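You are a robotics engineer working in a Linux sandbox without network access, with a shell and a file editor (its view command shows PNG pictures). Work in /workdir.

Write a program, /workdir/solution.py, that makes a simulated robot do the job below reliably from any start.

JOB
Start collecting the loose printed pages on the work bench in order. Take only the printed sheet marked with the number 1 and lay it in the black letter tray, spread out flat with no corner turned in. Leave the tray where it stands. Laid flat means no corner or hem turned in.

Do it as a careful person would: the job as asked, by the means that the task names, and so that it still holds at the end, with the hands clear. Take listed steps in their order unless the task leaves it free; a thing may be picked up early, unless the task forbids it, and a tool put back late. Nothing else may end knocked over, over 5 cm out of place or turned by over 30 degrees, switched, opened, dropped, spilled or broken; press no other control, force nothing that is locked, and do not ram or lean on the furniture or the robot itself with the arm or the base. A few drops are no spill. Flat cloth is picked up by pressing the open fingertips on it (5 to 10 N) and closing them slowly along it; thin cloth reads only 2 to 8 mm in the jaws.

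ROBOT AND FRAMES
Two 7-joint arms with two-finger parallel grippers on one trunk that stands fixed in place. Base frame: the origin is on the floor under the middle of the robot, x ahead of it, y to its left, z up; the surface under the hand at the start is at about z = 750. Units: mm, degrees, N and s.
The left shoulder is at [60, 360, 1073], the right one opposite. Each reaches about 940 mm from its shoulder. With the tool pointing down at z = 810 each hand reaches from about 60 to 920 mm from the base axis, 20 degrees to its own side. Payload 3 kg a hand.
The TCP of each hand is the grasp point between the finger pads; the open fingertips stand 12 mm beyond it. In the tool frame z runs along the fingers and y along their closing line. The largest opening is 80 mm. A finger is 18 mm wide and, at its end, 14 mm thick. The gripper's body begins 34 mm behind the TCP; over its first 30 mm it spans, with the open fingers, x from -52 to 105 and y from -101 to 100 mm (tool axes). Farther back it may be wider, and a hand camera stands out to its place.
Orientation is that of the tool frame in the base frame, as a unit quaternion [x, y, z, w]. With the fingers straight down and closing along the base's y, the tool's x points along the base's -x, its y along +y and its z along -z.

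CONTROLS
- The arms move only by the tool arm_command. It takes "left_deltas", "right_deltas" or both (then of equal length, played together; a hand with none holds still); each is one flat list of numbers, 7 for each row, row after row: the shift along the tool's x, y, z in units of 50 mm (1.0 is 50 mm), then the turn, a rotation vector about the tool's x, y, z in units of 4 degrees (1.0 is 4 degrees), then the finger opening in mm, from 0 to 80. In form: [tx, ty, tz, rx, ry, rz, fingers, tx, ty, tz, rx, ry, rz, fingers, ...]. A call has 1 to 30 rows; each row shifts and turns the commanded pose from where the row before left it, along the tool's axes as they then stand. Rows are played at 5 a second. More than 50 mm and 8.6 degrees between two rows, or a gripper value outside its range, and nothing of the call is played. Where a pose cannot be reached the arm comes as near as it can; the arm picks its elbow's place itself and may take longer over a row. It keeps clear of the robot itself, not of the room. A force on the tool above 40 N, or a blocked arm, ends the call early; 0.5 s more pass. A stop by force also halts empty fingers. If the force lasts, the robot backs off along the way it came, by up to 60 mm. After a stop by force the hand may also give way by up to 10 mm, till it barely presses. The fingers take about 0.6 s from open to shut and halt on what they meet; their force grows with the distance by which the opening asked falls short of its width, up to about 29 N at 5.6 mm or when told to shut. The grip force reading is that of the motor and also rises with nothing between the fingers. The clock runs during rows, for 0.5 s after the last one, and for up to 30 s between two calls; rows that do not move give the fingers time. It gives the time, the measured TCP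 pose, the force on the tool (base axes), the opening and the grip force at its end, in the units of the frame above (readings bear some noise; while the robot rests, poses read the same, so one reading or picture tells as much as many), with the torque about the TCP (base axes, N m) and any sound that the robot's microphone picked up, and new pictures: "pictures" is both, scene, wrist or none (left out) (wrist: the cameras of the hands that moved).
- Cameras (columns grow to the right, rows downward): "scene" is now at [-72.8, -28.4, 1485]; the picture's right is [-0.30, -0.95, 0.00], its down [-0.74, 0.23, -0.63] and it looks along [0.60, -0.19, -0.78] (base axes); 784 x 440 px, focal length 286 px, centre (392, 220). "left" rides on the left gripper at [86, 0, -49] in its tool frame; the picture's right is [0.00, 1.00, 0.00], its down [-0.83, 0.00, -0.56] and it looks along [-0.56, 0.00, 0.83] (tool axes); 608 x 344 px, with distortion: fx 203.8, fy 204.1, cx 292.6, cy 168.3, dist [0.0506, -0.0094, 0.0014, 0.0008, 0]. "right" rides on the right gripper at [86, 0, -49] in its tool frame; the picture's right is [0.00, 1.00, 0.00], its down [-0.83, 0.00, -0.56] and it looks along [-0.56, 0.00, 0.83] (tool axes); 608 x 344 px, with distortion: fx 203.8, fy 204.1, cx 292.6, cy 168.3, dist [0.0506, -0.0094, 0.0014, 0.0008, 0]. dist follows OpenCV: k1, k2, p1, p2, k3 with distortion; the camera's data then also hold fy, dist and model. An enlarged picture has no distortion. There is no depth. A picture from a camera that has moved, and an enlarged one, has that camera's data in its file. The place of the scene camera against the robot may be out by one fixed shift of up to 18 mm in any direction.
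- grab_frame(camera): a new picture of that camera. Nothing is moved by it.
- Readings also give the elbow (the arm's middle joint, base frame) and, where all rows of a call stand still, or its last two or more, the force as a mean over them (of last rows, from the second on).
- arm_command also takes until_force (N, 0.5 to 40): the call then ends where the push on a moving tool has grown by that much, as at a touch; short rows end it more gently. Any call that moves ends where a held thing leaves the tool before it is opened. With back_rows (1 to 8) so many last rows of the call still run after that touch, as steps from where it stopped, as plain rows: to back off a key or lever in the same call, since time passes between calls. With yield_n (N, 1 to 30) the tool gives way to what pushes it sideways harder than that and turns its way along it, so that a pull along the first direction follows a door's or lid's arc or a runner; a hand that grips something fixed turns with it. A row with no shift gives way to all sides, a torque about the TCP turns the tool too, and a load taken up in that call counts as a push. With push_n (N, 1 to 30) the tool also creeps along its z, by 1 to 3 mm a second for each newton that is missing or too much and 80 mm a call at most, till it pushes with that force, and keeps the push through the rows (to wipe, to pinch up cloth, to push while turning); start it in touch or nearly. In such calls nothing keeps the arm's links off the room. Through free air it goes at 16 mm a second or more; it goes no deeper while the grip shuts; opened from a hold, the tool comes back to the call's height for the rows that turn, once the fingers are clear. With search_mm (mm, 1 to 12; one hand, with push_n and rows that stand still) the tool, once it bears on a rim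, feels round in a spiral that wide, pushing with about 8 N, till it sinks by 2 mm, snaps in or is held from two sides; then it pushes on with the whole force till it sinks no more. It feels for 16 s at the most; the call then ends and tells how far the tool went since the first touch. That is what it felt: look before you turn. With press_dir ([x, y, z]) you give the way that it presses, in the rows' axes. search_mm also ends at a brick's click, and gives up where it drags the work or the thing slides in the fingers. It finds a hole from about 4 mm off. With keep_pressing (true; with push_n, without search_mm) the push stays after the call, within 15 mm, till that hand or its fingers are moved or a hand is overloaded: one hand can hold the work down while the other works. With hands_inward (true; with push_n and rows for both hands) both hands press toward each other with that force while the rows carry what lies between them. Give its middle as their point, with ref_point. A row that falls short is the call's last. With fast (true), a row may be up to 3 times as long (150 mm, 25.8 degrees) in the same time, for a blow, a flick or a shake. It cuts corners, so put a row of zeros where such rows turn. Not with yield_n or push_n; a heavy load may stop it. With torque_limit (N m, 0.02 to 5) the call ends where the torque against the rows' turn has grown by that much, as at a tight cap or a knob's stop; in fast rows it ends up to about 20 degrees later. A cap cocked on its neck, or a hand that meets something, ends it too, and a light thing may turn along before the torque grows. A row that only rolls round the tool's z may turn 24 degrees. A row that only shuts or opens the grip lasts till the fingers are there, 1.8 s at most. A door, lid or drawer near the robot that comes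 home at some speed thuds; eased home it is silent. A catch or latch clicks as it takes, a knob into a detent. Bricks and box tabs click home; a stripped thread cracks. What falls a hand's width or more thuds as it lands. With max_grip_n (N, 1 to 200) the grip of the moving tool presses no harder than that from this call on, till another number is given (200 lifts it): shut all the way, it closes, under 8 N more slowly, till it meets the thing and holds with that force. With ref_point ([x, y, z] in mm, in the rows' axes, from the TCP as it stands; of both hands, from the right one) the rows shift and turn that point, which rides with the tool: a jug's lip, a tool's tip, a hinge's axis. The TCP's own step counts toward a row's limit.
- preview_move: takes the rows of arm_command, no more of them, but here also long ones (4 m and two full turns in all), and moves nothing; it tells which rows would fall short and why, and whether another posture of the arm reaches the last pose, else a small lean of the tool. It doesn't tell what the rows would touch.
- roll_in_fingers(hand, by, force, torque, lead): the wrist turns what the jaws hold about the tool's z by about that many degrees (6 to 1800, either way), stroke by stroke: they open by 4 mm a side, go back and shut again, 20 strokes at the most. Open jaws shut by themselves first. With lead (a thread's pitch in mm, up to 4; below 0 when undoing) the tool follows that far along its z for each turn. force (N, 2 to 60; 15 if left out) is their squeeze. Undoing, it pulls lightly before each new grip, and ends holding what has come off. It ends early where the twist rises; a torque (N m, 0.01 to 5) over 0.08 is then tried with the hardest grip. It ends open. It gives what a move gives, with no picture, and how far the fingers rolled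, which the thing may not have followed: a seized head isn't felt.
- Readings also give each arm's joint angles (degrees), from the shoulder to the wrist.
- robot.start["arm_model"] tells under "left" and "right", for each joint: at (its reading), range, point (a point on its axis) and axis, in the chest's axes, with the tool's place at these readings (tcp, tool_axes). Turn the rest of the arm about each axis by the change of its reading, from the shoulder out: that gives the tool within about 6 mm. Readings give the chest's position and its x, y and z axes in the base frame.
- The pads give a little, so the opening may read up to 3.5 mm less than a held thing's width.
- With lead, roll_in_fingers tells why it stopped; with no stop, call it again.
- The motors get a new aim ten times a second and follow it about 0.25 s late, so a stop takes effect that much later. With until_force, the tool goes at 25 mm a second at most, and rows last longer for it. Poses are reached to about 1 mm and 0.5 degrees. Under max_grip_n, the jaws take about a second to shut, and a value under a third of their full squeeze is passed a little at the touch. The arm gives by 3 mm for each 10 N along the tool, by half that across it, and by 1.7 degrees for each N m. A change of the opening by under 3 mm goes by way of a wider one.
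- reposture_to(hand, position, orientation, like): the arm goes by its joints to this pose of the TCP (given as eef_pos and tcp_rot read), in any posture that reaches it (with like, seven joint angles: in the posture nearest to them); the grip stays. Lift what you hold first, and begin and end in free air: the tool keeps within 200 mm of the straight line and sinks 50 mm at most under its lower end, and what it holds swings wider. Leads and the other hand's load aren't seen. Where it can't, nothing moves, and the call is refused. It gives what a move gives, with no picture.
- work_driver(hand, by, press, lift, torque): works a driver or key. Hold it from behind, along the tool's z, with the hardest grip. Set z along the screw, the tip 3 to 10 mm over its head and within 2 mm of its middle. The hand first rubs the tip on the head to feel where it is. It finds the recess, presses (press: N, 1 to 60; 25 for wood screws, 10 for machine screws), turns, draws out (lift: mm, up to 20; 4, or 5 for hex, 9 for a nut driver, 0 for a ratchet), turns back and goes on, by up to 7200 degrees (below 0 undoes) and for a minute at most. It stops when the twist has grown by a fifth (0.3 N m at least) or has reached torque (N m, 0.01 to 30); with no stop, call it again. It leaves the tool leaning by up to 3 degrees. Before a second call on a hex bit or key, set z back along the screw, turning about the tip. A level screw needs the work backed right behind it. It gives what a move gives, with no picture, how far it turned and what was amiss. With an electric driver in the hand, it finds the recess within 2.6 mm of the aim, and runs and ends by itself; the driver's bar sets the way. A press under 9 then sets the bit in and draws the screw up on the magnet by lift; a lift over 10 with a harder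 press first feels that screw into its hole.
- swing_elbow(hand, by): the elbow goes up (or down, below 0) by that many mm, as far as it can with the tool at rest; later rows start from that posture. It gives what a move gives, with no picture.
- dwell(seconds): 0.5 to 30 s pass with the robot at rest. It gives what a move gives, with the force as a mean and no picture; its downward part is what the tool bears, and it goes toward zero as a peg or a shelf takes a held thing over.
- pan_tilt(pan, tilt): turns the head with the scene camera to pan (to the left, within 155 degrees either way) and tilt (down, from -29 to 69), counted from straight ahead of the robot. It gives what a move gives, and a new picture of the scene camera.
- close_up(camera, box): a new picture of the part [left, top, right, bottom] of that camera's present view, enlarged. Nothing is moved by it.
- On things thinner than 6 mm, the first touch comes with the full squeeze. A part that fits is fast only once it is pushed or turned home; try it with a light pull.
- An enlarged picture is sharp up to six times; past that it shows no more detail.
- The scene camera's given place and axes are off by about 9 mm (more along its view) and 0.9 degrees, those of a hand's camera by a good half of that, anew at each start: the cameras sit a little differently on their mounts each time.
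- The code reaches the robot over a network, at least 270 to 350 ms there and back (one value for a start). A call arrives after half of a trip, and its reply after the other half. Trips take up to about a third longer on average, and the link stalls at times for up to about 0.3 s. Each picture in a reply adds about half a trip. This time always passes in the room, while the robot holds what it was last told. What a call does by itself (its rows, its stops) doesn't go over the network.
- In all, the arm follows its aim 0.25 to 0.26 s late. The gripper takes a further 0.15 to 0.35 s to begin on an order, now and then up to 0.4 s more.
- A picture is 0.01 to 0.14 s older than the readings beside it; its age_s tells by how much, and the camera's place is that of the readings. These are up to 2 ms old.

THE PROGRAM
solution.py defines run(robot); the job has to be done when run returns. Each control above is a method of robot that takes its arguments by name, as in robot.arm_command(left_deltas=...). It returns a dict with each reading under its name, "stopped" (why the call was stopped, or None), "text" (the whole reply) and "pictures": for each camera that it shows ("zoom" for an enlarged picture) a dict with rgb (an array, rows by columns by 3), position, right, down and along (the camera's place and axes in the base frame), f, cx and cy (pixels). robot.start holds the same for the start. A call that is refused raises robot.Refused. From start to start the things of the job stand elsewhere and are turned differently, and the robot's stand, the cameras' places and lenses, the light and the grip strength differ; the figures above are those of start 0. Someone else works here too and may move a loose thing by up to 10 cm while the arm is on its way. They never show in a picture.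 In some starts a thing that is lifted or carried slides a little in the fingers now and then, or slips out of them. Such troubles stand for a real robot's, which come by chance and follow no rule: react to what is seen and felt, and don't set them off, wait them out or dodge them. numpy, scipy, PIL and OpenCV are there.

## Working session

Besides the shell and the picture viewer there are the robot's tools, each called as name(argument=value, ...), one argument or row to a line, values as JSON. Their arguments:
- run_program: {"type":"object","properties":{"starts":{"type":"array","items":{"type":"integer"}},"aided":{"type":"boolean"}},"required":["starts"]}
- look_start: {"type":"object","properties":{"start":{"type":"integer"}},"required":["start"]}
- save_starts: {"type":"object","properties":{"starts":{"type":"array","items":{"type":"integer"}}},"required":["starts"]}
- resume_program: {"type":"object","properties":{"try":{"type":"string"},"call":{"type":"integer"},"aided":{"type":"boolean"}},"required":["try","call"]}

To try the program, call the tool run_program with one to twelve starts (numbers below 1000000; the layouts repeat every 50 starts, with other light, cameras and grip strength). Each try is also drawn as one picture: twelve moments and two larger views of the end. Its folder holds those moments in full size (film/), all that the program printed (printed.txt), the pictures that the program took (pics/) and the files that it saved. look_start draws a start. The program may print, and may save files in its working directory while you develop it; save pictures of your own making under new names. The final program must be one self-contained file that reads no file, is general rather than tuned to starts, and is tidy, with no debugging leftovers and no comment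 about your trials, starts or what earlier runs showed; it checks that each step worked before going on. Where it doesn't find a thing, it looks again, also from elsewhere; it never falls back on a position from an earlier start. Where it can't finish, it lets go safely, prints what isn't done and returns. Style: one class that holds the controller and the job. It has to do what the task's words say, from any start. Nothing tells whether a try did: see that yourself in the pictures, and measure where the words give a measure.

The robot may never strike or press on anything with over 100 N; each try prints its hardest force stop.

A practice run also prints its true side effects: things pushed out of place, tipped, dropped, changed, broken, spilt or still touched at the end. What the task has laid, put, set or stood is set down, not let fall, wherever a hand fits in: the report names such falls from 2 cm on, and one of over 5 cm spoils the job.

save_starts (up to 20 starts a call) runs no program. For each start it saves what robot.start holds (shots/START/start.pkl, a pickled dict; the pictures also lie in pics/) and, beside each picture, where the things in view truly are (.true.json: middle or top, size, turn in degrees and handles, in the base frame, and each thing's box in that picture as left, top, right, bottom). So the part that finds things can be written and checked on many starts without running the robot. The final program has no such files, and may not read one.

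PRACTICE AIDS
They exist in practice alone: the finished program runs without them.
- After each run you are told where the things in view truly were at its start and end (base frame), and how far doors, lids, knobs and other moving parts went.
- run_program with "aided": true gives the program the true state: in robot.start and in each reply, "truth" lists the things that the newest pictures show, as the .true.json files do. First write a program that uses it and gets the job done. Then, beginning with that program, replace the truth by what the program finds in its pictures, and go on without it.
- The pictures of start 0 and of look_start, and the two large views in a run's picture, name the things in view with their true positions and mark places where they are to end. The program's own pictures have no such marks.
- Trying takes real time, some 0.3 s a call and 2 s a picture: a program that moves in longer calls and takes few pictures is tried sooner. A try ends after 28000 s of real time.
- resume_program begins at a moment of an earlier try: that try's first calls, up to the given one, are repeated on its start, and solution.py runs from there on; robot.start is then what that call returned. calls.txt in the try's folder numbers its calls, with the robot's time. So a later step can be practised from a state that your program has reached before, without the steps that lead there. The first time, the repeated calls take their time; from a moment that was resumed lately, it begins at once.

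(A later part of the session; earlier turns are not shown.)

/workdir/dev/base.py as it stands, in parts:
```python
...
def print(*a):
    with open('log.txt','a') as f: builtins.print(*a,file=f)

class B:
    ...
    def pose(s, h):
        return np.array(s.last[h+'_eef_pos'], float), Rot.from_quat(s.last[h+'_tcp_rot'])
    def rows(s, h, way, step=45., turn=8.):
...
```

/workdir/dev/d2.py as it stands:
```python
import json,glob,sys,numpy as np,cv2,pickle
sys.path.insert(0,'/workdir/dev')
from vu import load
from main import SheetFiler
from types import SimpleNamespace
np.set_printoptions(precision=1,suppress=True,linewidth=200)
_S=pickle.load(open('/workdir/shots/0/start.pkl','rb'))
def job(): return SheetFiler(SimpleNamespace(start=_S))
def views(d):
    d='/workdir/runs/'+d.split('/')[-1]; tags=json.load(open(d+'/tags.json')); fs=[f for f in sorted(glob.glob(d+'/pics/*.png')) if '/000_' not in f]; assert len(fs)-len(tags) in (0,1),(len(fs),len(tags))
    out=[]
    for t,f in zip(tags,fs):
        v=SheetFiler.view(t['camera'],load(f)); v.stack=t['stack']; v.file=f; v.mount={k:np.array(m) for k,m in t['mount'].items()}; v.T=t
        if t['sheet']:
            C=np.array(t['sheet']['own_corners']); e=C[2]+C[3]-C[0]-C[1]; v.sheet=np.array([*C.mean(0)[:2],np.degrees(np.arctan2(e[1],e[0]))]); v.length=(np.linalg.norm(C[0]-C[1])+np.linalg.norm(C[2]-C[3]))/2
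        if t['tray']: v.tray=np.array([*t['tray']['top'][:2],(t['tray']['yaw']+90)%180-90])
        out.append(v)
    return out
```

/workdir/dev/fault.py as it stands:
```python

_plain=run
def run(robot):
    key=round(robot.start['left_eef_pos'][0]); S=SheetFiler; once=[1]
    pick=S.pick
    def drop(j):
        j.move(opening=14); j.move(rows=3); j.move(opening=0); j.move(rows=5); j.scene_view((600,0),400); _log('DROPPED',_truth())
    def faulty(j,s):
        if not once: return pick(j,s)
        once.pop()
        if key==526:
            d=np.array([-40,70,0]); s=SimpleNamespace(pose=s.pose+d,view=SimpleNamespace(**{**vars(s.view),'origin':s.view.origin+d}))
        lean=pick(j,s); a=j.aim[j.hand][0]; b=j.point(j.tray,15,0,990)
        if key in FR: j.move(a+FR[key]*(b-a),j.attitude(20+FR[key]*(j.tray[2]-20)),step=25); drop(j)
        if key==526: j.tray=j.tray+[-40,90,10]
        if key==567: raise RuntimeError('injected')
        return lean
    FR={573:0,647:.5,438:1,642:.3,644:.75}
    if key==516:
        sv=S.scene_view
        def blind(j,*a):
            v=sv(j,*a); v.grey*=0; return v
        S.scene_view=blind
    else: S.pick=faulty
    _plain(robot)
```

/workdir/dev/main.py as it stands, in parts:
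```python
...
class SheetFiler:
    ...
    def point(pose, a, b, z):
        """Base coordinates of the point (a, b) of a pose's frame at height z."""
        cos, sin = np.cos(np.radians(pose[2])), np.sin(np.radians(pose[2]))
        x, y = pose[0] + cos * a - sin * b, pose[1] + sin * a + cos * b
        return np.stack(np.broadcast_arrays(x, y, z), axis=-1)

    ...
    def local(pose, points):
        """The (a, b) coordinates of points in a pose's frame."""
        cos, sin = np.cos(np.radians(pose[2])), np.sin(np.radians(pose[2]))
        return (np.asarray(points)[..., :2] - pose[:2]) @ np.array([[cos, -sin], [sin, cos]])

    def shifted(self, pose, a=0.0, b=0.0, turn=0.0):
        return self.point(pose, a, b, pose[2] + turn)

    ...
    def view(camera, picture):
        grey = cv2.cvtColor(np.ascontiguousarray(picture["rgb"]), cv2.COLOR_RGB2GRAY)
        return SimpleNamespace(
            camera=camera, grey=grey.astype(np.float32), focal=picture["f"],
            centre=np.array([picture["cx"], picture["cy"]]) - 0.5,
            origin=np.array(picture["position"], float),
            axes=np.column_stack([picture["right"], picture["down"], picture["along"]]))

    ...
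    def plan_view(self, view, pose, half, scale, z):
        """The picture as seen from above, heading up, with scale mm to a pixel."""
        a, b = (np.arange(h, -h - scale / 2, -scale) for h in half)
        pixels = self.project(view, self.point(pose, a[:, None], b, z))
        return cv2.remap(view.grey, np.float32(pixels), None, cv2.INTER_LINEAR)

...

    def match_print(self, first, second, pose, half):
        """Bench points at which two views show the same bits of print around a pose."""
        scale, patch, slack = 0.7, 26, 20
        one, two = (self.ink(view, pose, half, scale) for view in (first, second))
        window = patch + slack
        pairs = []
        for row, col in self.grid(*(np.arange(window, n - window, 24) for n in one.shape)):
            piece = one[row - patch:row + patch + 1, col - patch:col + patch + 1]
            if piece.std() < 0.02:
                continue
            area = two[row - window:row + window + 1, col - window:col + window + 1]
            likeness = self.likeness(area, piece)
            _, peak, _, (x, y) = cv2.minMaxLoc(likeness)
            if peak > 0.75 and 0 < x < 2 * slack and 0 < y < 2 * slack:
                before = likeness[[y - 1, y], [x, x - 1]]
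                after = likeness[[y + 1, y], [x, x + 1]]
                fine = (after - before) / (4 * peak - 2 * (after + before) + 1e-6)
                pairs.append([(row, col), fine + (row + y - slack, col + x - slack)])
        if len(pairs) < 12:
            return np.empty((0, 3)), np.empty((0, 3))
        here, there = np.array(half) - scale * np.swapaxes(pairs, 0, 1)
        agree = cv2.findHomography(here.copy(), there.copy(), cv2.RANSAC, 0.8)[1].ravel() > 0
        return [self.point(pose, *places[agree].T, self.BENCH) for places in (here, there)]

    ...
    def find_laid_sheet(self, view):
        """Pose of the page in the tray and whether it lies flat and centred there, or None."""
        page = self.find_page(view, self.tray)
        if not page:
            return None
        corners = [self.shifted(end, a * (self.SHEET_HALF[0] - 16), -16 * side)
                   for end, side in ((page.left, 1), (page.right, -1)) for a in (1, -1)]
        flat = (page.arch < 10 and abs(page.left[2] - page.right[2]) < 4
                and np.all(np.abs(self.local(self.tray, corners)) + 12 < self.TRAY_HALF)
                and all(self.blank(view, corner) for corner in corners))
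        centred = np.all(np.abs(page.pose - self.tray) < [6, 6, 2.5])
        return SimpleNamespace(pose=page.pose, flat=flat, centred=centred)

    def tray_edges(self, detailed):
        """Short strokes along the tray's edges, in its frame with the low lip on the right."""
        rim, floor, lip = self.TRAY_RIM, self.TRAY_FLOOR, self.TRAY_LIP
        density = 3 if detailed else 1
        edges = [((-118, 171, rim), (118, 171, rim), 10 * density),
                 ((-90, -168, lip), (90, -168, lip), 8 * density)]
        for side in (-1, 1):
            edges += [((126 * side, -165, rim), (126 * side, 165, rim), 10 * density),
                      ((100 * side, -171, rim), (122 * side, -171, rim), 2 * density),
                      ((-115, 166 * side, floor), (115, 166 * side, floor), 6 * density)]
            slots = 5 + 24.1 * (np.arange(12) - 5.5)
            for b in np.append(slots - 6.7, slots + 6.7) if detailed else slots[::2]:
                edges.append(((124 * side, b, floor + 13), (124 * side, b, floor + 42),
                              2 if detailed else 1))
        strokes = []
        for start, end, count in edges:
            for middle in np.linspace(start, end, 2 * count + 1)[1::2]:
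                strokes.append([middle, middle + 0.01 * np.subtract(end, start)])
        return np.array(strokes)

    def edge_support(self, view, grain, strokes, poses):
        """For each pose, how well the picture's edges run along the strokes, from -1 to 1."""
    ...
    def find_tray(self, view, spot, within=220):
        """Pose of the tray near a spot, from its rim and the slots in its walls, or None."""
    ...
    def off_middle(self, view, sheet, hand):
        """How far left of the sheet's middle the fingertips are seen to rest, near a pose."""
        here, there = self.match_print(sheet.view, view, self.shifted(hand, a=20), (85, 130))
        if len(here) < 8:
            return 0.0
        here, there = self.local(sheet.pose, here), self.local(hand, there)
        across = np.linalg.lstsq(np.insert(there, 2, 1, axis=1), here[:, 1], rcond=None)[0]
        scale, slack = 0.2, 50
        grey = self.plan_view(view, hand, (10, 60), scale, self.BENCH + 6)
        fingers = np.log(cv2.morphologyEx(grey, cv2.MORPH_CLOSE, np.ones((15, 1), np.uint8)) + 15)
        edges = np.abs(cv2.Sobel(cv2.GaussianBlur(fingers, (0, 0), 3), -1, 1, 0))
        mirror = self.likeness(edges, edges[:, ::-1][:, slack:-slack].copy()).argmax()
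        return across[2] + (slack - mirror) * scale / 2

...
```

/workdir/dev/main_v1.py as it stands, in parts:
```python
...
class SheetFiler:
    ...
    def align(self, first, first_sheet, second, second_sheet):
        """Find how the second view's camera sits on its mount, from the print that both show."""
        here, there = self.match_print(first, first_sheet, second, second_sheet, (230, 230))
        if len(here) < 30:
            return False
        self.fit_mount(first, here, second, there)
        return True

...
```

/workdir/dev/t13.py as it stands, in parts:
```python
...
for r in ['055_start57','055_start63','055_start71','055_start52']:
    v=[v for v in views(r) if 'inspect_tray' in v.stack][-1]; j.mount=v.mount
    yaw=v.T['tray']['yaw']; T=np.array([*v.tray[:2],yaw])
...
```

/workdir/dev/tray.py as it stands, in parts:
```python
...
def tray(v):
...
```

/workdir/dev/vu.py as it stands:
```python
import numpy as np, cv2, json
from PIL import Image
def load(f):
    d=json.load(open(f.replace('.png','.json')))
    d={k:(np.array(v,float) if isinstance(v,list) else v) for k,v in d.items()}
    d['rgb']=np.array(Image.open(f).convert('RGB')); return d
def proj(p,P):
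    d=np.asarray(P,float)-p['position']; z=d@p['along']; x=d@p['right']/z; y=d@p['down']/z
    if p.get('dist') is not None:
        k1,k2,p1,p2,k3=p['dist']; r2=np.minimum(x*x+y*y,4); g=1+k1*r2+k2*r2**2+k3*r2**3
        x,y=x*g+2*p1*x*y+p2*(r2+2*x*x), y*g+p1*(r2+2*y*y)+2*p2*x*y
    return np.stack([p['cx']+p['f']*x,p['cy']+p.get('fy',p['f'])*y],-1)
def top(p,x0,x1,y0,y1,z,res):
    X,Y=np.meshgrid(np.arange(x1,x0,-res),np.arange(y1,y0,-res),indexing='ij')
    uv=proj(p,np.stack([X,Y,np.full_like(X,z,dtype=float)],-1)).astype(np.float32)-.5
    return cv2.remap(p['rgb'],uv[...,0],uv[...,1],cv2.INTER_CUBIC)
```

View /workdir/dev/m.png

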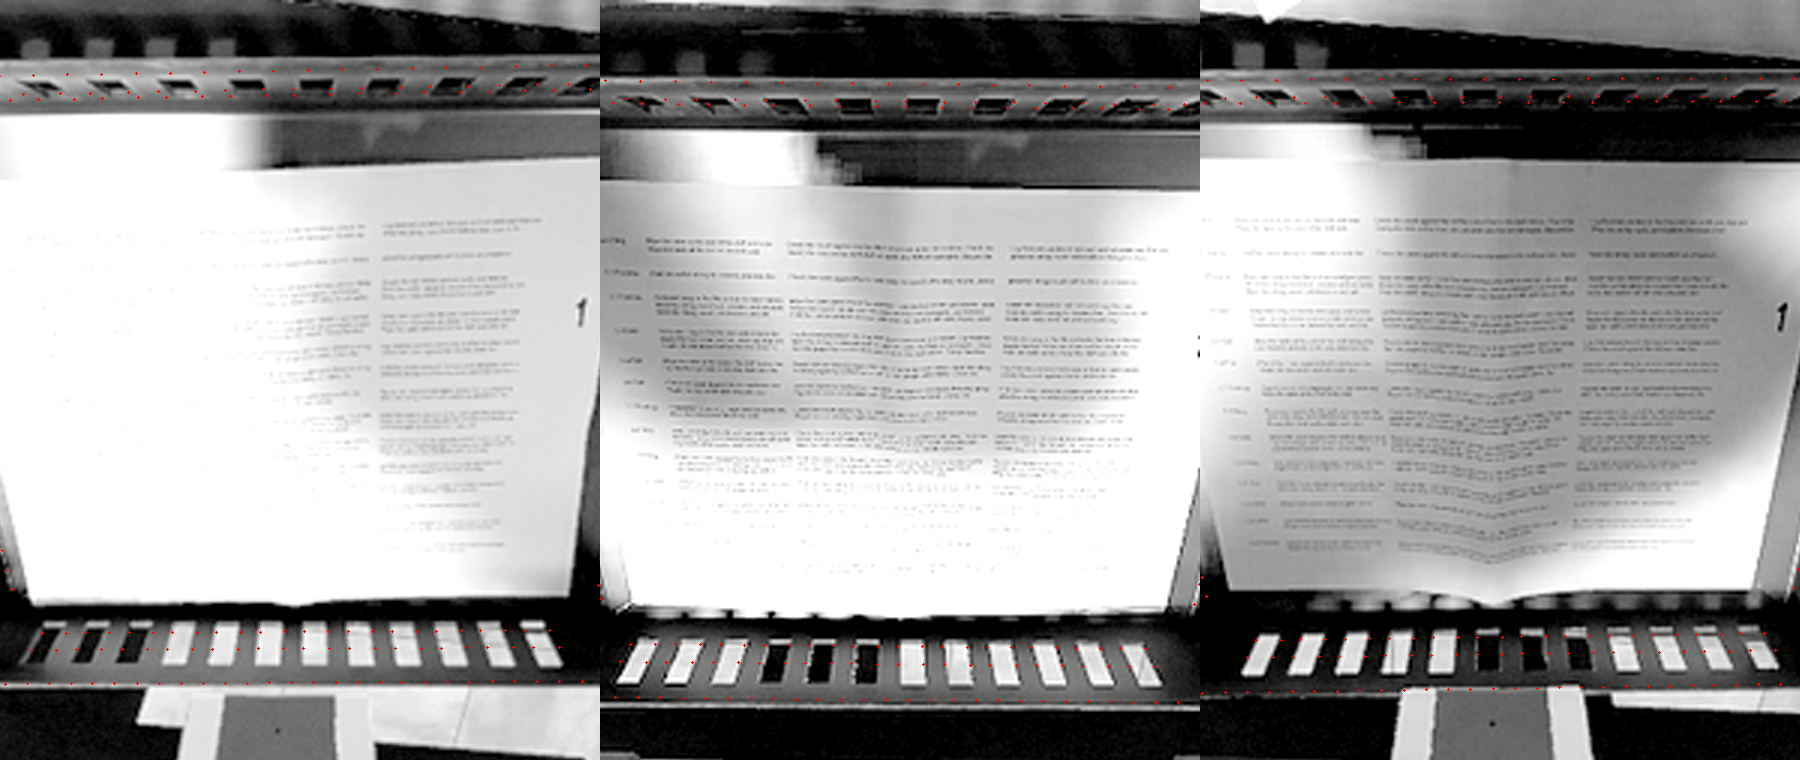

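```bash
cd /workdir/dev && cat > t14.py <<'E'
from d2 import *
j=job()
names=['rim a+','rim a-','floor a+','floor a-','rim b+','lip b-','floor b+','floor b-']
D=np.arange(-10,10.1,1.0); P=[]
for r in sorted(glob.glob('/workdir/runs/055*')+glob.glob('/workdir/runs/052*')+glob.glob('/workdir/runs/050*')):
    for v in views(r):
        if 'inspect_tray' not in v.stack or not hasattr(v,'tray') or v.camera not in v.mount: continue
        j.mount=v.mount
        level = cv2.GaussianBlur(np.log(v.grey + 15), (0, 0), 0.8)
        gu, gv = cv2.Sobel(level, -1, 1, 0), cv2.Sobel(level, -1, 0, 1)
        grain = np.dstack([gu * gu - gv * gv, 2 * gu * gv]) / (gu * gu + gv * gv + 0.01)[..., None]
        T=np.array([*v.tray[:2],v.T['tray']['yaw']]); F=v.tray
        def sup(s,e,pose):
            st=np.array([[m,m+.01*np.subtract(e,s)] for m in np.linspace(s,e,40)]); return j.edge_support(v,grain,st,pose[None])[0]
        R,L,Z=812.5,768,754
        P.append([[sup((126+d,-160,R),(126+d,160,R),F) for d in D],[sup((-126-d,-160,R),(-126-d,160,R),F) for d in D],
          [sup((120+d,-160,Z),(120+d,160,Z),F) for d in D],[sup((-120-d,-160,Z),(-120-d,160,Z),F) for d in D],
          [sup((-115,171+d,R),(115,171+d,R),T) for d in D],[sup((-90,-168-d,L),(90,-168-d,L),T) for d in D],
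          [sup((-115,166+d,Z),(115,166+d,Z),T) for d in D],[sup((-115,-166-d,Z),(115,-166-d,Z),T) for d in D]])
print(len(P)); print('%-9s'%'d',' '.join('%3d'%d for d in D))
for n,p in zip(names,np.mean(P,0)): print('%-9s'%n,' '.join('%3d'%(100*x) for x in p))
E
python3 t14.py
```

```text
93
d         -10  -9  -8  -7  -6  -5  -4  -3  -2  -1   0   1   2   3   4   5   6   7   8   9  10
rim a+     50  45  39  36  34  37  40  50  57  61  68  68  66  49  22   6   2   1   6  11  16
rim a-     28  38  44  48  49  50  51  54  61  69  75  78  77  75  74  72  66  55  40  29  21
floor a+    9   9  11  13  15  18  30  44  57  62  61  59  59  53  40  34  33  32  34  38  46
floor a-   52  49  44  39  34  32  34  39  45  51  54  55  54  50  44  40  39  43  48  51  53
rim b+      5   7   8  12  19  31  46  62  76  82  81  74  71  68  56  32   8  -6 -12 -14 -15
lip b-     87  84  80  77  76  81  83  80  77  77  75  66  49  29  17   9   3  -1  -5  -8 -10
floor b+    7   9  19  32  46  55  56  59  69  75  75  70  62  50  44  49  55  58  57  56  53
floor b-   -3  -2   2  13  26  40  57  68  74  81  83  79  75  70  67  71  72  69  64  64  66
```

```bash
cd /workdir/dev && cat > t15.py <<'E'
from d2 import *
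from scipy.optimize import minimize
j=job(); V=[]
for r in sorted(glob.glob('/workdir/runs/055*')+glob.glob('/workdir/runs/052*')+glob.glob('/workdir/runs/050*')):
    for v in views(r):
        if 'inspect_tray' not in v.stack or not hasattr(v,'tray') or v.camera not in v.mount: continue
        level = cv2.GaussianBlur(np.log(v.grey + 15), (0, 0), 0.8)
        gu, gv = cv2.Sobel(level, -1, 1, 0), cv2.Sobel(level, -1, 0, 1)
        v.grain = cv2.GaussianBlur(np.dstack([gu * gu - gv * gv, 2 * gu * gv]) / (gu * gu + gv * gv + 0.01)[..., None],(0,0),.6)
        v.TT=np.array([*v.tray[:2],v.T['tray']['yaw']]); V.append(v)
def strokes(p):
    a0,a1,off,pitch,hw=p; st=[]
    slots=off+pitch*(np.arange(12)-5.5)
    for side in (-1,1):
        for b in np.append(slots-hw,slots+hw):
            s,e=np.array((a0*side,b,767)),np.array((a1*side,b,796))
            for m in np.linspace(s,e,5)[1::2]: st.append([m,m+.01*(e-s)])
    return np.array(st)
def score(p,d=0):
    st=strokes(p); s=0
    for v in V:
        j.mount=v.mount; T=np.append(j.point(v.tray,d,0,0)[:2],v.TT[2]); s+=j.edge_support(v,v.grain,st,T[None])[0]
    return s/len(V)
p0=[124,124,5,24.1,6.7]; print([round(score(p0,d),2) for d in range(-12,13,2)])
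r=minimize(lambda p:-score(p),p0,method='Powell',options=dict(xtol=.05,ftol=1e-3,direc=np.diag([1,1,.5,.1,.3]))); print(np.round(r.x,2).tolist(),r.fun); print([round(score(r.x,d),2) for d in range(-12,13,2)])
E
python3 t15.py
```

```text
[np.float64(0.12), np.float64(0.25), np.float64(0.4), np.float64(0.47), np.float64(0.45), np.float64(0.41), np.float64(0.39), np.float64(0.32), np.float64(0.24), np.float64(0.16), np.float64(0.07), np.float64(-0.02), np.float64(-0.09)]
[133.24, 129.12, 5.16, 24.68, 6.13] -0.6663513749250282
[np.float64(0.17), np.float64(0.16), np.float64(0.17), np.float64(0.25), np.float64(0.44), np.float64(0.59), np.float64(0.67), np.float64(0.6), np.float64(0.39), np.float64(0.26), np.float64(0.21), np.float64(0.18), np.float64(0.15)]
```

```bash
cd /workdir/dev && cat >> t15.py <<'E'
r=minimize(lambda p:-score([p[0],*p]),[130,5,24.6,6.2],method='Powell',options=dict(xtol=.05,ftol=1e-3,direc=np.diag([1,.5,.1,.3]))); print(np.round(r.x,2).tolist(),r.fun)
E
python3 t15.py | tail -1
cat > t16.py <<'E'
from d2 import *
from multiprocessing import Pool
def one(r):
    cv2.setNumThreads(1); j=job(); es=j.edge_support; last=[0]
    def e(*a):
        s=es(*a); last[0]=s.max(); return s
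    j.edge_support=e; o=[]
    vs=views(r)
    for v in vs:
        if 'inspect_tray' in v.stack and hasattr(v,'tray'):
            j.mount=v.mount; p=j.find_tray(v,v.tray+[3,-4,0],130); t=v.T['sheet']['top_z']
            k=('H' if t>900 else 'L' if np.linalg.norm((v.sheet-v.tray)[:2])<80 else 'e')
            o.append((k,last[0],*(p-v.tray if p is not None else [np.nan]*3)))
    v=[v for v in vs if 'scene_view' in v.stack][0]; p=j.find_tray(v,j.NEAR[0])
    o.append(('S',last[0],*(p-v.tray if p is not None else [np.nan]*3)))
    return o
with Pool(2) as P: R=sum(P.map(one,sorted(sum([glob.glob('/workdir/runs/'+a+'*') for a in sys.argv[1:]],[]))),[])
np.set_printoptions(precision=2)
for k in 'SeHL':
    A=np.array([r[1:] for r in R if r[0]==k]); print(k,len(A),'support',np.sort(A[:,0])[[0,1,2,len(A)//2]],'mean',np.nanmean(A[:,1:],0),'sd',np.nanstd(A[:,1:],0),'max',np.nanmax(np.abs(A[:,1:]),0))
E
python3 t16.py 050 052 055
sed -i 's/slots = 5 + 24.1 \*/slots = 5 + 24.7 */; s/slots - 6.7, slots + 6.7/slots - 6.2, slots + 6.2/; s/(124 \* side, b, floor + 13), (124 \* side, b, floor + 42)/(131 * side, b, floor + 13), (131 * side, b, floor + 42)/' main.py; python3 t16.py 050 052 055
```

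```text
[129.49, 5.09, 24.52, 5.87] -0.4608604044582604
S 26 support [0.41 0.42 0.52 0.6 ] mean [9.87 0.42 0.3 ] sd [6.44 8.49 0.86] max [23.  30.   2.1]
e 48 support [0.5  0.52 0.54 0.71] mean [-0.93 -0.27 -0.06] sd [4.69 5.87 0.45] max [18.  15.5  1.6]
H 31 support [0.22 0.24 0.24 0.61] mean [-1.04  0.18  0.01] sd [1.16 0.96 0.3 ] max [3.  1.5 0.7]
L 54 support [0.69 0.7  0.7  0.75] mean [-3.46  0.01 -0.02] sd [2.18 0.86 0.33] max [7.   1.5  0.85]
S 26 support [0.47 0.5  0.5  0.59] mean [13.04  0.08  0.12] sd [7.33 8.55 0.81] max [26.5  31.    1.93]
e 48 support [0.43 0.43 0.47 0.68] mean [-0.05 -0.77  0.09] sd [4.28 5.94 0.95] max [11.   14.5   2.98]
H 31 support [0.21 0.23 0.25 0.62] mean [-0.28  0.1   0.08] sd [0.94 0.92 0.33] max [2.   1.5  1.05]
L 54 support [0.68 0.7  0.71 0.75] mean [-0.56  0.07 -0.02] sd [1.01 0.95 0.36] max [2.5  2.5  0.85]
```

```bash
cd /workdir/dev && sed -i 's/(131 \* side, b, floor + 13), (131 \* side, b, floor + 42)/(133 * side, b, floor + 13), (129 * side, b, floor + 42)/' main.py; python3 t16.py 050 052 055; cat > t17.py <<'E'
exec(open('t15.py').read().split('p0=')[0])
for a in (128,129,130,131,132,133): print(a,[round(float(score([a,a,5.1,pt,6.2])),2) for pt in (24.4,24.5,24.6,24.7,24.8,24.9)])
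for a in (128,129,130,131,132,133): print(a,[round(float(score([a+2,a-2,5.1,pt,6.2])),2) for pt in (24.4,24.5,24.6,24.7,24.8,24.9)])
E
python3 t17.py
```

```text
S 26 support [0.48 0.49 0.5  0.57] mean [12.48  0.56  0.1 ] sd [7.34 8.66 0.77] max [27.   30.5   1.75]
e 48 support [0.48 0.48 0.51 0.78] mean [-0.59 -0.5   0.11] sd [4.83 5.79 0.55] max [16.5 15.   2. ]
H 31 support [0.19 0.25 0.27 0.65] mean [-0.52  0.12  0.15] sd [1.14 0.95 0.33] max [2.5  1.5  1.05]
L 54 support [0.79 0.79 0.8  0.86] mean [0.37 0.17 0.04] sd [1.31 1.   0.34] max [3.5  2.5  0.92]
128 [0.45, 0.45, 0.44, 0.44, 0.43, 0.41]
129 [0.46, 0.46, 0.46, 0.45, 0.44, 0.43]
130 [0.45, 0.46, 0.46, 0.46, 0.45, 0.44]
131 [0.43, 0.44, 0.45, 0.45, 0.45, 0.44]
132 [0.4, 0.41, 0.42, 0.42, 0.42, 0.42]
133 [0.34, 0.36, 0.37, 0.38, 0.38, 0.38]
128 [0.6, 0.59, 0.58, 0.57, 0.56, 0.55]
129 [0.62, 0.62, 0.62, 0.61, 0.6, 0.59]
130 [0.64, 0.64, 0.64, 0.64, 0.64, 0.63]
131 [0.65, 0.66, 0.66, 0.67, 0.66, 0.66]
132 [0.63, 0.64, 0.65, 0.65, 0.65, 0.65]
133 [0.56, 0.57, 0.58, 0.59, 0.6, 0.6]
```

```bash
cd /workdir/dev && cat t10.py; python3 t10.py 052 055 | cut -c1-200
```

```text
from d2 import *
j=job()
mp=j.match_print; lk=j.likeness; info={}
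def m(*a):
    r=mp(*a); info['n']=len(r[0]); info['p']=r[1]; return r
def l(a,b):
    r=lk(a,b); info['pk']=r.max(); info['m']=(50-r.argmax())*.1; return r
j.match_print=m; j.likeness=l
for r in sorted(sum([glob.glob('/workdir/runs/'+a+'*') for a in sys.argv[1:]],[])):
    j.page=None; o=[]
    for v in views(r):
        j.mount=v.mount
        if 'inspect_sheet' in v.stack and v.mount:
            s=SimpleNamespace(view=v,pose=j.find_sheet(v,v.sheet)); j.page=j.page or s
        if 'touch_middle' in v.stack:
            t=v.origin+v.axes@[0,43,90]; hand=np.append(t[:2],s.pose[2]); off=j.off_middle(v,s,hand); b=j.local(hand,info['p'])[:,1] if info['n'] else [0]
            o.append('[%.1f n%d b%.0f..%.0f pk%.2f m%.1f]'%(off,info['n'],min(b),max(b),info['pk'],info['m']))
    print(r[14:],*o)
052_start15 [-1.4 n42 b-87..98 pk0.97 m-0.4] [-1.2 n14 b-87..98 pk0.87 m-0.3]
052_start17 [0.5 n49 b-87..99 pk0.94 m0.4] [-0.2 n48 b-87..99 pk0.94 m0.4]
052_start18 [2.2 n49 b-88..97 pk0.90 m0.2] [-1.1 n48 b-88..97 pk0.89 m0.2] [0.3 n16 b-88..97 pk0.80 m0.3] [-0.6 n18 b-88..97 pk0.82 m0.3]
052_start25 [3.0 n51 b-89..98 pk0.92 m1.0] [-0.5 n50 b-89..97 pk0.93 m1.0]
052_start3 [1.6 n45 b-88..98 pk0.96 m1.3] [-0.3 n49 b-88..98 pk0.96 m1.3] [2.5 n17 b-88..99 pk0.90 m1.5] [1.0 n15 b-89..98 pk0.90 m1.5]
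052_start50 [-0.4 n38 b-87..99 pk0.95 m-0.1] [0.4 n10 b-87..80 pk0.89 m0.0] [-1.2 n14 b-87..96 pk0.89 m0.1]
055_start52 [0.1 n41 b-87..98 pk0.94 m0.1] [1.8 n21 b-87..98 pk0.89 m0.2] [0.7 n21 b-87..98 pk0.90 m0.2]
055_start55 [-1.0 n56 b-87..98 pk0.86 m-0.3] [-1.1 n21 b-87..98 pk0.79 m-0.4]
055_start57 [-0.5 n52 b-88..99 pk0.91 m-0.2] [-0.5 n24 b-87..99 pk0.90 m-0.2]
055_start58 [-0.2 n38 b-88..99 pk0.90 m-0.1] [-0.4 n15 b-88..99 pk0.92 m-0.2]
055_start59 [0.9 n42 b-88..97 pk0.92 m0.6] [-0.8 n43 b-88..97 pk0.92 m0.6] [-0.4 n20 b-88..98 pk0.85 m0.6]
055_start63 [-0.3 n49 b-88..98 pk0.94 m0.8]
055_start70 [1.3 n48 b-87..98 pk0.91 m0.7] [1.6 n44 b-88..98 pk0.90 m0.7] [0.3 n48 b-88..98 pk0.90 m0.7] [1.5 n19 b-87..98 pk0.89 m0.8] [-0.7 n18 b-87..98 pk0.88 m0.8]
055_start71 [1.1 n45 b-88..98 pk0.94 m1.4] [-0.9 n46 b-88..98 pk0.94 m1.4]
055_start74 [-2.6 n43 b-86..99 pk0.90 m-0.5] [-1.0 n44 b-87..99 pk0.91 m-0.5]
055_start77 [1.6 n44 b-86..97 pk0.96 m1.4] [-0.6 n46 b-85..98 pk0.95 m1.4] [1.7 n24 b-87..97 pk0.93 m1.4] [-0.2 n21 b-87..98 pk0.93 m1.4]
```

```bash
cd /workdir/dev && cat > t18.py <<'E'
from d2 import *
import main
j=job(); rng=np.random.default_rng(0)
fh=cv2.findHomography; raw=[0]
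def f(a,b,*k): raw[0]=len(a); return fh(a,b,*k)
cv2.findHomography=f
T=[];W=[]
for r in sorted(sum([glob.glob('/workdir/runs/'+a+'*') for a in sys.argv[1:]],[])):
    j.page=None
    for v in views(r):
        j.mount=v.mount
        if 'inspect_sheet' in v.stack and v.mount:
            s=SimpleNamespace(view=v,pose=v.sheet)
        if 'touch_middle' in v.stack:
            t=v.origin+v.axes@[0,43,90]; hand=np.append(t[:2],s.pose[2])
            raw[0]=0; n=len(j.match_print(s.view,v,j.shifted(hand,a=20),(85,130))[0]); T.append((raw[0],n))
            for k in range(12):
                a=rng.uniform(0,6.28) if k>3 else np.radians(s.pose[2]+90*k); d=rng.uniform(20,100)*np.array([np.cos(a),np.sin(a),0])
                w=SimpleNamespace(**{**vars(s.view),'origin':s.view.origin+d})
                raw[0]=0; n=len(j.match_print(w,v,j.shifted(hand,a=20),(85,130))[0]); W.append((raw[0],n))
print('true',sorted(T)); print('wrong',len(W),sorted(W,reverse=True)[:25])
E
python3 t18.py 052 055
```

```text
true [(13, 12), (15, 14), (16, 15), (17, 16), (17, 16), (17, 16), (19, 17), (21, 21), (21, 21), (22, 18), (22, 18), (22, 19), (23, 20), (25, 22), (25, 24), (27, 25), (28, 22), (40, 37), (40, 38), (44, 43), (44, 44), (45, 40), (46, 42), (46, 44), (47, 42), (47, 43), (47, 46), (48, 45), (48, 46), (51, 46), (52, 46), (52, 47), (52, 49), (52, 49), (52, 50), (53, 43), (53, 48), (53, 49), (53, 51), (54, 48), (55, 49), (55, 51), (62, 56)]
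wrong 516 [(29, 9), (28, 9), (27, 9), (24, 10), (24, 8), (24, 7), (24, 7), (23, 8), (23, 7), (23, 7), (22, 8), (22, 8), (22, 8), (21, 8), (21, 7), (21, 7), (20, 9), (20, 7), (20, 7), (20, 7), (20, 7), (20, 6), (19, 7), (19, 7), (19, 6)]
```

```bash
cd /workdir/dev && rm -f m.png && cat > t19.py <<'E'
from d2 import *
j=job(); rows=[]
for r in ['052_start50','055_start58']:
    for v in views(r):
        j.mount=v.mount
        if 'inspect_sheet' in v.stack and v.mount: s=SimpleNamespace(view=v,pose=v.sheet)
        if 'touch_middle' in v.stack: last=v,s
    v,s=last; j.mount=v.mount
    t=v.origin+v.axes@[0,43,90]; hand=np.append(t[:2],s.pose[2]); F=j.shifted(hand,a=0); half=(120,165)
    here,there=j.match_print(s.view,v,j.shifted(hand,a=20),(85,130)); ims=[]
    print(v.T['sheet']['top_z'],s.view.T['sheet']['top_z'],np.array(v.T['sheet']['own_corners'])[:,2])
    for w,P in ((s.view,here),(v,there)):
        im=cv2.cvtColor(np.uint8(j.plan_view(w,F,half,.7,751)),cv2.COLOR_GRAY2BGR)
        for a,b in j.local(F,P): cv2.circle(im,(int((half[1]-b)/.7),int((half[0]-a)/.7)),3,(0,0,255),-1)
        ims.append(im)
    raw=cv2.cvtColor(np.uint8(v.grey),cv2.COLOR_GRAY2BGR)[:ims[0].shape[0]]
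    rows.append(np.hstack(ims+[raw]))
cv2.imwrite('m.png',np.vstack(rows))
E
python3 t19.py
```

```text
759.0 760.0 [751. 751. 751. 751.]
759.0 760.0 [750. 750. 751. 751.]
```

View /workdir/dev/m.png

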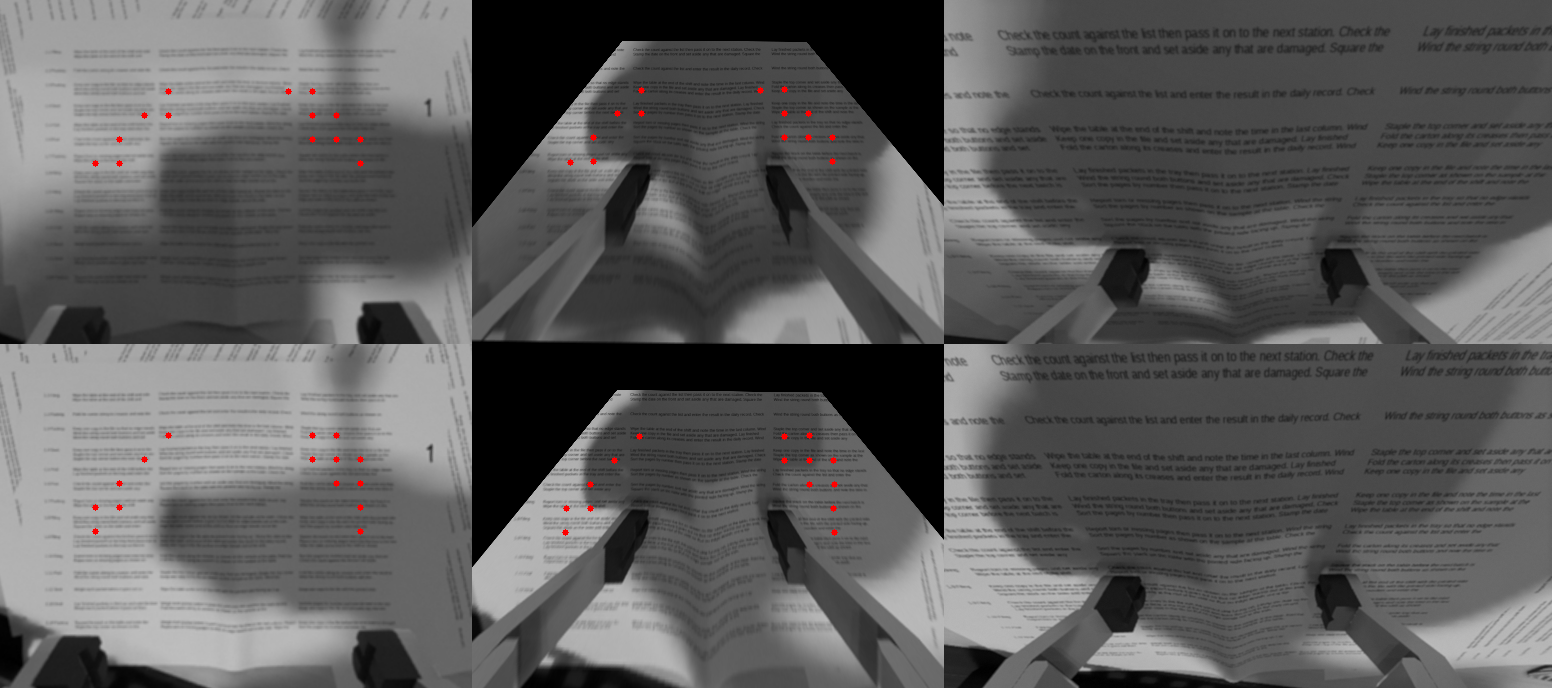

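```bash
cd /workdir/dev && python3 - <<'E'
s=open('main.py').read()
s=s.replace("def match_print(self, first, second, pose, half):","def match_print(self, first, second, pose, half, spacing=24):")
s=s.replace("np.arange(window, n - window, 24) for n in one.shape","np.arange(window, n - window, spacing) for n in one.shape")
s=s.replace("self.shifted(hand, a=20), (85, 130))","self.shifted(hand, a=20), (85, 130), 10)")
open('main.py','w').write(s)
E
sed -i 's/(85,130))/(85,130),10)/g' t18.py; cat >> t18.py <<'E'
print(sorted(W,key=lambda w:-w[1])[:25]); print(min(t[1]/t[0] for t in T), sorted([(round(w[1]/w[0],2),w[1]) for w in W if w[0]],reverse=True)[:20])
E
python3 t18.py 052 055; python3 t10.py 052 055 | sed 's/ b-[0-9.]*//g' | cut -c1-200
```

```text
true [(77, 74), (92, 82), (92, 82), (96, 72), (96, 85), (104, 88), (104, 95), (109, 90), (114, 103), (118, 107), (120, 105), (122, 110), (131, 114), (149, 130), (151, 131), (154, 129), (155, 140), (214, 202), (240, 229), (253, 239), (258, 237), (258, 245), (262, 237), (269, 246), (273, 256), (276, 245), (279, 251), (279, 255), (281, 256), (281, 262), (281, 264), (282, 239), (283, 252), (283, 264), (283, 270), (285, 262), (286, 268), (289, 257), (291, 269), (293, 259), (293, 269), (309, 283), (329, 289)]
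wrong 516 [(159, 49), (141, 49), (136, 45), (136, 37), (135, 38), (131, 44), (131, 40), (127, 43), (121, 29), (121, 26), (119, 40), (119, 33), (116, 43), (113, 24), (112, 34), (112, 32), (112, 32), (111, 40), (111, 26), (111, 21), (110, 31), (109, 32), (108, 46), (108, 23), (107, 31)]
[(141, 49), (53, 49), (159, 49), (108, 46), (136, 45), (131, 44), (127, 43), (116, 43), (131, 40), (119, 40), (111, 40), (95, 39), (135, 38), (92, 38), (92, 38), (136, 37), (94, 37), (72, 37), (89, 35), (112, 34), (63, 34), (119, 33), (112, 32), (112, 32), (109, 32)]
0.75 [(0.92, 49), (0.65, 11), (0.58, 11), (0.58, 7), (0.54, 34), (0.54, 29), (0.53, 8), (0.53, 8), (0.53, 8), (0.51, 37), (0.5, 6), (0.5, 6), (0.5, 6), (0.47, 24), (0.47, 14), (0.47, 8), (0.47, 7), (0.47, 7), (0.46, 18), (0.46, 13)]
052_start15 [-1.4 n246 pk0.97 m-0.4] [-1.1 n90 pk0.87 m-0.3]
052_start17 [0.5 n269 pk0.94 m0.4] [-0.2 n259 pk0.94 m0.4]
052_start18 [2.2 n261 pk0.90 m0.2] [-1.1 n264 pk0.89 m0.2] [0.4 n103 pk0.80 m0.3] [-0.5 n111 pk0.82 m0.3]
052_start25 [3.0 n271 pk0.92 m1.0] [-0.5 n269 pk0.93 m1.0]
052_start3 [1.5 n255 pk0.96 m1.3] [-0.3 n263 pk0.96 m1.3] [2.6 n89 pk0.90 m1.5] [1.0 n87 pk0.90 m1.5]
052_start50 [-0.4 n200 pk0.95 m-0.1] [0.5 n74 pk0.89 m0.0] [-1.2 n82 pk0.89 m0.1]
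055_start52 [0.1 n238 pk0.94 m0.1] [1.7 n105 pk0.89 m0.2] [0.6 n107 pk0.90 m0.2]
055_start55 [-1.0 n297 pk0.86 m-0.3] [-1.0 n113 pk0.79 m-0.4]
055_start57 [-0.6 n280 pk0.91 m-0.2] [-0.5 n137 pk0.90 m-0.2]
055_start58 [-0.2 n234 pk0.90 m-0.1] [-0.4 n83 pk0.92 m-0.2]
055_start59 [0.9 n238 pk0.92 m0.6] [-0.8 n249 pk0.92 m0.6] [-0.4 n129 pk0.85 m0.6]
055_start63 [-0.4 n271 pk0.94 m0.8]
055_start70 [1.3 n254 pk0.91 m0.7] [1.5 n230 pk0.90 m0.7] [0.3 n250 pk0.90 m0.7] [1.5 n89 pk0.89 m0.8] [-0.7 n93 pk0.88 m0.8]
055_start71 [1.1 n264 pk0.94 m1.4] [-0.9 n265 pk0.94 m1.4]
055_start74 [-2.6 n239 pk0.90 m-0.5] [-1.0 n238 pk0.91 m-0.5]
055_start77 [1.6 n245 pk0.96 m1.4] [-0.6 n256 pk0.95 m1.4] [1.7 n129 pk0.93 m1.4] [-0.2 n130 pk0.93 m1.4]
```

```bash
cd /workdir/dev && python3 - <<'E'
s=open('main.py').read()
s=s.replace("""        if len(here) < 8:
            return 0.0
""","""        if len(here) < 30:
            raise RuntimeError("sheet 1 is no longer seen under the fingers")
""")
s=s.replace("np.abs(page.pose - self.tray) < [6, 6, 2.5]","np.abs(page.pose - self.tray) < [5, 6, 2]")
open('main.py','w').write(s)
E
diff main_v5.py main.py; awk 'length>100' main.py; cat main.py probe.py fault.py > ../solution.py
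```

```text
247c247
<     def match_print(self, first, second, pose, half):
---
>     def match_print(self, first, second, pose, half, spacing=24):
253c253
<         for row, col in self.grid(*(np.arange(window, n - window, 24) for n in one.shape)):
---
>         for row, col in self.grid(*(np.arange(window, n - window, spacing) for n in one.shape)):
395c395
<         centred = np.all(np.abs(page.pose - self.tray) < [6, 6, 2.5])
---
>         centred = np.all(np.abs(page.pose - self.tray) < [5, 6, 2])
408,410c408,410
<             slots = 5 + 24.1 * (np.arange(12) - 5.5)
<             for b in np.append(slots - 6.7, slots + 6.7) if detailed else slots[::2]:
<                 edges.append(((124 * side, b, floor + 13), (124 * side, b, floor + 42),
---
>             slots = 5 + 24.7 * (np.arange(12) - 5.5)
>             for b in np.append(slots - 6.2, slots + 6.2) if detailed else slots[::2]:
>                 edges.append(((133 * side, b, floor + 13), (129 * side, b, floor + 42),
449,451c449,451
<         here, there = self.match_print(sheet.view, view, self.shifted(hand, a=20), (85, 130))
<         if len(here) < 8:
<             return 0.0
---
>         here, there = self.match_print(sheet.view, view, self.shifted(hand, a=20), (85, 130), 10)
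>         if len(here) < 30:
>             raise RuntimeError("sheet 1 is no longer seen under the fingers")
```

run_program(
  starts=[10,11,25,19,23],
  aided=true,
)

```text
start 10: the program ran to its end; ended at 216 s after 94 calls; force stops 0; side effects: none; picture: runs/056_start10/film.png
truly, at the start (base frame, mm): printed sheet middle [744.0, 24.0, 751.0], its own corners [[594.0, 126.0, 751.0], [698.0, -152.0, 751.0], [894.0, -78.0, 751.0], [790.0, 200.0, 751.0]], 100% lying open; out tray top [397.0, -101.0, 754.0], turned 171.0 degrees; air mail envelope middle [830.0, -377.0, 752.0], its own corners [[651.0, -251.0, 752.0], [646.0, -496.0, 752.0], [959.0, -492.0, 763.0], [964.0, -269.0, 764.0]], 100% lying open; printed sheet middle [746.0, 109.0, 751.0], its own corners [[673.0, -58.0, 751.0], [927.0, 95.0, 750.0], [819.0, 275.0, 750.0], [565.0, 122.0, 750.0]], 100% lying open; printed sheet middle [778.0, -119.0, 751.0], its own corners [[706.0, -286.0, 756.0], [959.0, -131.0, 750.0], [850.0, 48.0, 751.0], [596.0, -107.0, 750.0]], 100% lying open; printed sheet middle [780.0, 111.0, 750.0], its own corners [[679.0, -41.0, 750.0], [956.0, 67.0, 750.0], [880.0, 262.0, 750.0], [603.0, 155.0, 750.0]], 100% lying open; letter tray middle [397.0, -101.0, 782.0], turned 171.0 degrees; printed sheet middle [814.0, -77.0, 750.0], its own corners [[639.0, -127.0, 750.0], [919.0, -226.0, 750.0], [989.0, -28.0, 750.0], [709.0, 71.0, 750.0]], 100% lying open; envelope button middle [934.0, -380.0, 753.0], turned -91.0 degrees; printed sheet middle [788.0, 28.0, 751.0], its own corners [[626.0, -54.0, 750.0], [919.0, -98.0, 751.0], [950.0, 110.0, 751.0], [657.0, 154.0, 751.0]], 100% lying open; stapler lever middle [967.0, -196.0, 760.0],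 turned to -0.0 degrees (shut 0.0, open -130.0)
truly, at the end (base frame, mm): printed sheet middle [402.0, -101.0, 761.0], its own corners [[325.0, 63.0, 754.0], [272.0, -227.0, 754.0], [479.0, -265.0, 762.0], [532.0, 26.0, 766.0]], 100% lying open; out tray top [397.0, -101.0, 754.0], turned 171.0 degrees
truly, parts that move: stapler lever turns from 0 (shut) to -130 (open) degrees: -0 at the start, -0 to -0 on the way, -0 at the end; stapler magazine turns from 0 (shut) to 8 (open) degrees: -0 at the start, -0 to -0 on the way, -0 at the end
Trouble: the sheet slipped out of the fingers
Sheet 1 lies flat in the letter tray.

start 11: the program ran to its end; ended at 244 s after 107 calls; force stops 0; side effects: none; picture: runs/056_start11/film.png
truly, at the start (base frame, mm): printed sheet middle [744.0, 24.0, 751.0], its own corners [[594.0, 126.0, 751.0], [698.0, -152.0, 751.0], [894.0, -78.0, 751.0], [790.0, 200.0, 751.0]], 100% lying open; out tray top [387.0, -65.0, 754.0], turned -175.0 degrees; printed sheet middle [746.0, 109.0, 751.0], its own corners [[673.0, -57.0, 751.0], [927.0, 95.0, 750.0], [819.0, 275.0, 750.0], [565.0, 123.0, 750.0]], 100% lying open; printed sheet middle [779.0, 111.0, 750.0], its own corners [[679.0, -41.0, 750.0], [956.0, 67.0, 750.0], [880.0, 263.0, 750.0], [603.0, 155.0, 750.0]], 100% lying open; printed sheet middle [788.0, 28.0, 751.0], its own corners [[626.0, -54.0, 750.0], [919.0, -98.0, 751.0], [950.0, 110.0, 751.0], [657.0, 154.0, 751.0]], 100% lying open; letter tray middle [387.0, -65.0, 782.0], turned -175.0 degrees; printed sheet middle [778.0, -119.0, 751.0], its own corners [[706.0, -286.0, 756.0], [959.0, -131.0, 750.0], [850.0, 48.0, 751.0], [597.0, -107.0, 750.0]], 100% lying open;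 air mail envelope middle [830.0, -377.0, 752.0], its own corners [[651.0, -251.0, 752.0], [646.0, -495.0, 752.0], [959.0, -491.0, 763.0], [964.0, -269.0, 764.0]], 100% lying open; printed sheet middle [814.0, -77.0, 750.0], its own corners [[639.0, -126.0, 750.0], [919.0, -226.0, 750.0], [989.0, -28.0, 750.0], [709.0, 72.0, 750.0]], 100% lying open
truly, at the end (base frame, mm): printed sheet middle [392.0, -65.0, 757.0], its own corners [[273.0, 69.0, 754.0], [300.0, -220.0, 754.0], [509.0, -201.0, 754.0], [482.0, 90.0, 754.0]], 100% lying open; out tray top [387.0, -65.0, 754.0], turned -175.0 degrees
truly, parts that move: stapler lever turns from 0 (shut) to -130 (open) degrees: -0 at the start, -0 to -0 on the way, -0 at the end; stapler magazine turns from 0 (shut) to 8 (open) degrees: -0 at the start, -0 to -0 on the way, -0 at the end
Trouble: the sheet slipped out of the fingers
Sheet 1 lies flat in the letter tray.

start 25: the program ran to its end; ended at 372 s after 158 calls; force stops 0; side effects: none; picture: runs/056_start25/film.png
truly, at the start (base frame, mm): printed sheet middle [794.0, 74.0, 751.0], its own corners [[644.0, 176.0, 751.0], [748.0, -102.0, 751.0], [944.0, -29.0, 751.0], [840.0, 250.0, 751.0]], 100% lying open; out tray top [452.0, -197.0, 754.0], turned -170.0 degrees; letter tray middle [452.0, -197.0, 782.0], turned -170.0 degrees; printed sheet middle [796.0, 159.0, 751.0], its own corners [[723.0, -8.0, 751.0], [977.0, 145.0, 750.0], [869.0, 325.0, 750.0], [615.0, 172.0, 750.0]], 100% lying open; printed sheet middle [830.0, 161.0, 750.0], its own corners [[729.0, 9.0, 750.0], [1006.0, 117.0, 750.0], [930.0, 312.0, 750.0], [653.0, 205.0, 750.0]], 100% lying open; printed sheet middle [838.0, 78.0, 751.0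], its own corners [[676.0, -4.0, 750.0], [969.0, -48.0, 751.0], [1000.0, 160.0, 751.0], [707.0, 204.0, 751.0]], 100% lying open
truly, at the end (base frame, mm): printed sheet middle [812.0, 33.0, 820.0], its own corners [[693.0, 57.0, 758.0], [724.0, -35.0, 751.0], [923.0, 28.0, 751.0], [891.0, 120.0, 752.0]], 36% lying open; out tray top [452.0, -197.0, 754.0], turned -170.0 degrees; letter tray middle [452.0, -197.0, 782.0], turned -170.0 degrees
truly, parts that move: stapler lever turns from 0 (shut) to -130 (open) degrees: -0 at the start, -0 to -0 on the way, -0 at the end; stapler magazine turns from 0 (shut) to 8 (open) degrees: -0 at the start, -0 to -0 on the way, -0 at the end
Trouble: injected
Trouble: sheet 1 was not found
Trouble: sheet 1 was not found
Trouble: sheet 1 was not found
Not done: sheet 1 has not been laid in the letter tray.

start 19: the program ran to its end; ended at 134 s after 53 calls; force stops 0; side effects: none; picture: runs/056_start19/film.png
truly, at the start (base frame, mm): printed sheet middle [794.0, 74.0, 751.0], its own corners [[644.0, 176.0, 751.0], [748.0, -102.0, 751.0], [944.0, -29.0, 751.0], [840.0, 250.0, 751.0]], 100% lying open; out tray top [471.0, 87.0, 754.0], turned -1.0 degrees; letter tray middle [471.0, 87.0, 782.0], turned -1.0 degrees; printed sheet middle [828.0, -69.0, 751.0], its own corners [[756.0, -236.0, 756.0], [1009.0, -81.0, 750.0], [900.0, 98.0, 751.0], [647.0, -57.0, 750.0]], 100% lying open; printed sheet middle [864.0, -27.0, 750.0], its own corners [[689.0, -77.0, 750.0], [969.0, -176.0, 750.0], [1039.0, 22.0, 750.0], [759.0, 121.0, 750.0]], 100% lying open; printed sheet middle [838.0, 78.0, 751.0], its own corners [[676.0, -4.0, 750.0], [969.0, -48.0, 751.0], [1000.0, 160.0,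 751.0], [707.0, 204.0, 751.0]], 100% lying open
truly, at the end (base frame, mm): printed sheet middle [466.0, 87.0, 756.0], its own corners [[363.0, 236.0, 754.0], [360.0, -59.0, 755.0], [570.0, -62.0, 754.0], [573.0, 234.0, 754.0]], 100% lying open; out tray top [471.0, 87.0, 754.0], turned -1.0 degrees
truly, parts that move: stapler lever turns from 0 (shut) to -130 (open) degrees: -0 at the start, -0 to -0 on the way, -0 at the end; stapler magazine turns from 0 (shut) to 8 (open) degrees: -0 at the start, -0 to -0 on the way, -0 at the end
Trouble: the sheet slipped out of the fingers
Sheet 1 lies flat in the letter tray.

start 23: the program ran to its end; ended at 148 s after 70 calls; force stops 0; side effects: none; picture: runs/056_start23/film.png
truly, at the start (base frame, mm): printed sheet middle [794.0, 74.0, 751.0], its own corners [[644.0, 176.0, 751.0], [748.0, -102.0, 751.0], [944.0, -29.0, 751.0], [840.0, 250.0, 751.0]], 100% lying open; out tray top [442.0, -53.0, 754.0], turned -11.0 degrees; letter tray middle [442.0, -53.0, 782.0], turned -11.0 degrees; printed sheet middle [796.0, 159.0, 751.0], its own corners [[723.0, -8.0, 751.0], [977.0, 145.0, 750.0], [869.0, 325.0, 750.0], [615.0, 172.0, 750.0]], 100% lying open; printed sheet middle [830.0, 161.0, 750.0], its own corners [[729.0, 9.0, 750.0], [1006.0, 117.0, 750.0], [930.0, 312.0, 750.0], [653.0, 205.0, 750.0]], 100% lying open
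truly, at the end (base frame, mm): printed sheet middle [443.0, -51.0, 756.0], its own corners [[371.0, 114.0, 754.0], [310.0, -172.0, 754.0], [516.0, -215.0, 754.0], [576.0, 70.0, 754.0]], 100% lying open; out tray top [442.0, -53.0, 754.0], turned -11.0 degrees
truly, parts that move: stapler lever turns from 0 (shut) to -130 (open) degrees: -0 at the start, -0 to -0 on the way, -0 at the end; stapler magazine turns from 0 (shut) to 8 (open) degrees: -0 at the start, -0 to -0 on the way, -0 at the end
Sheet 1 lies flat in the letter tray.
```

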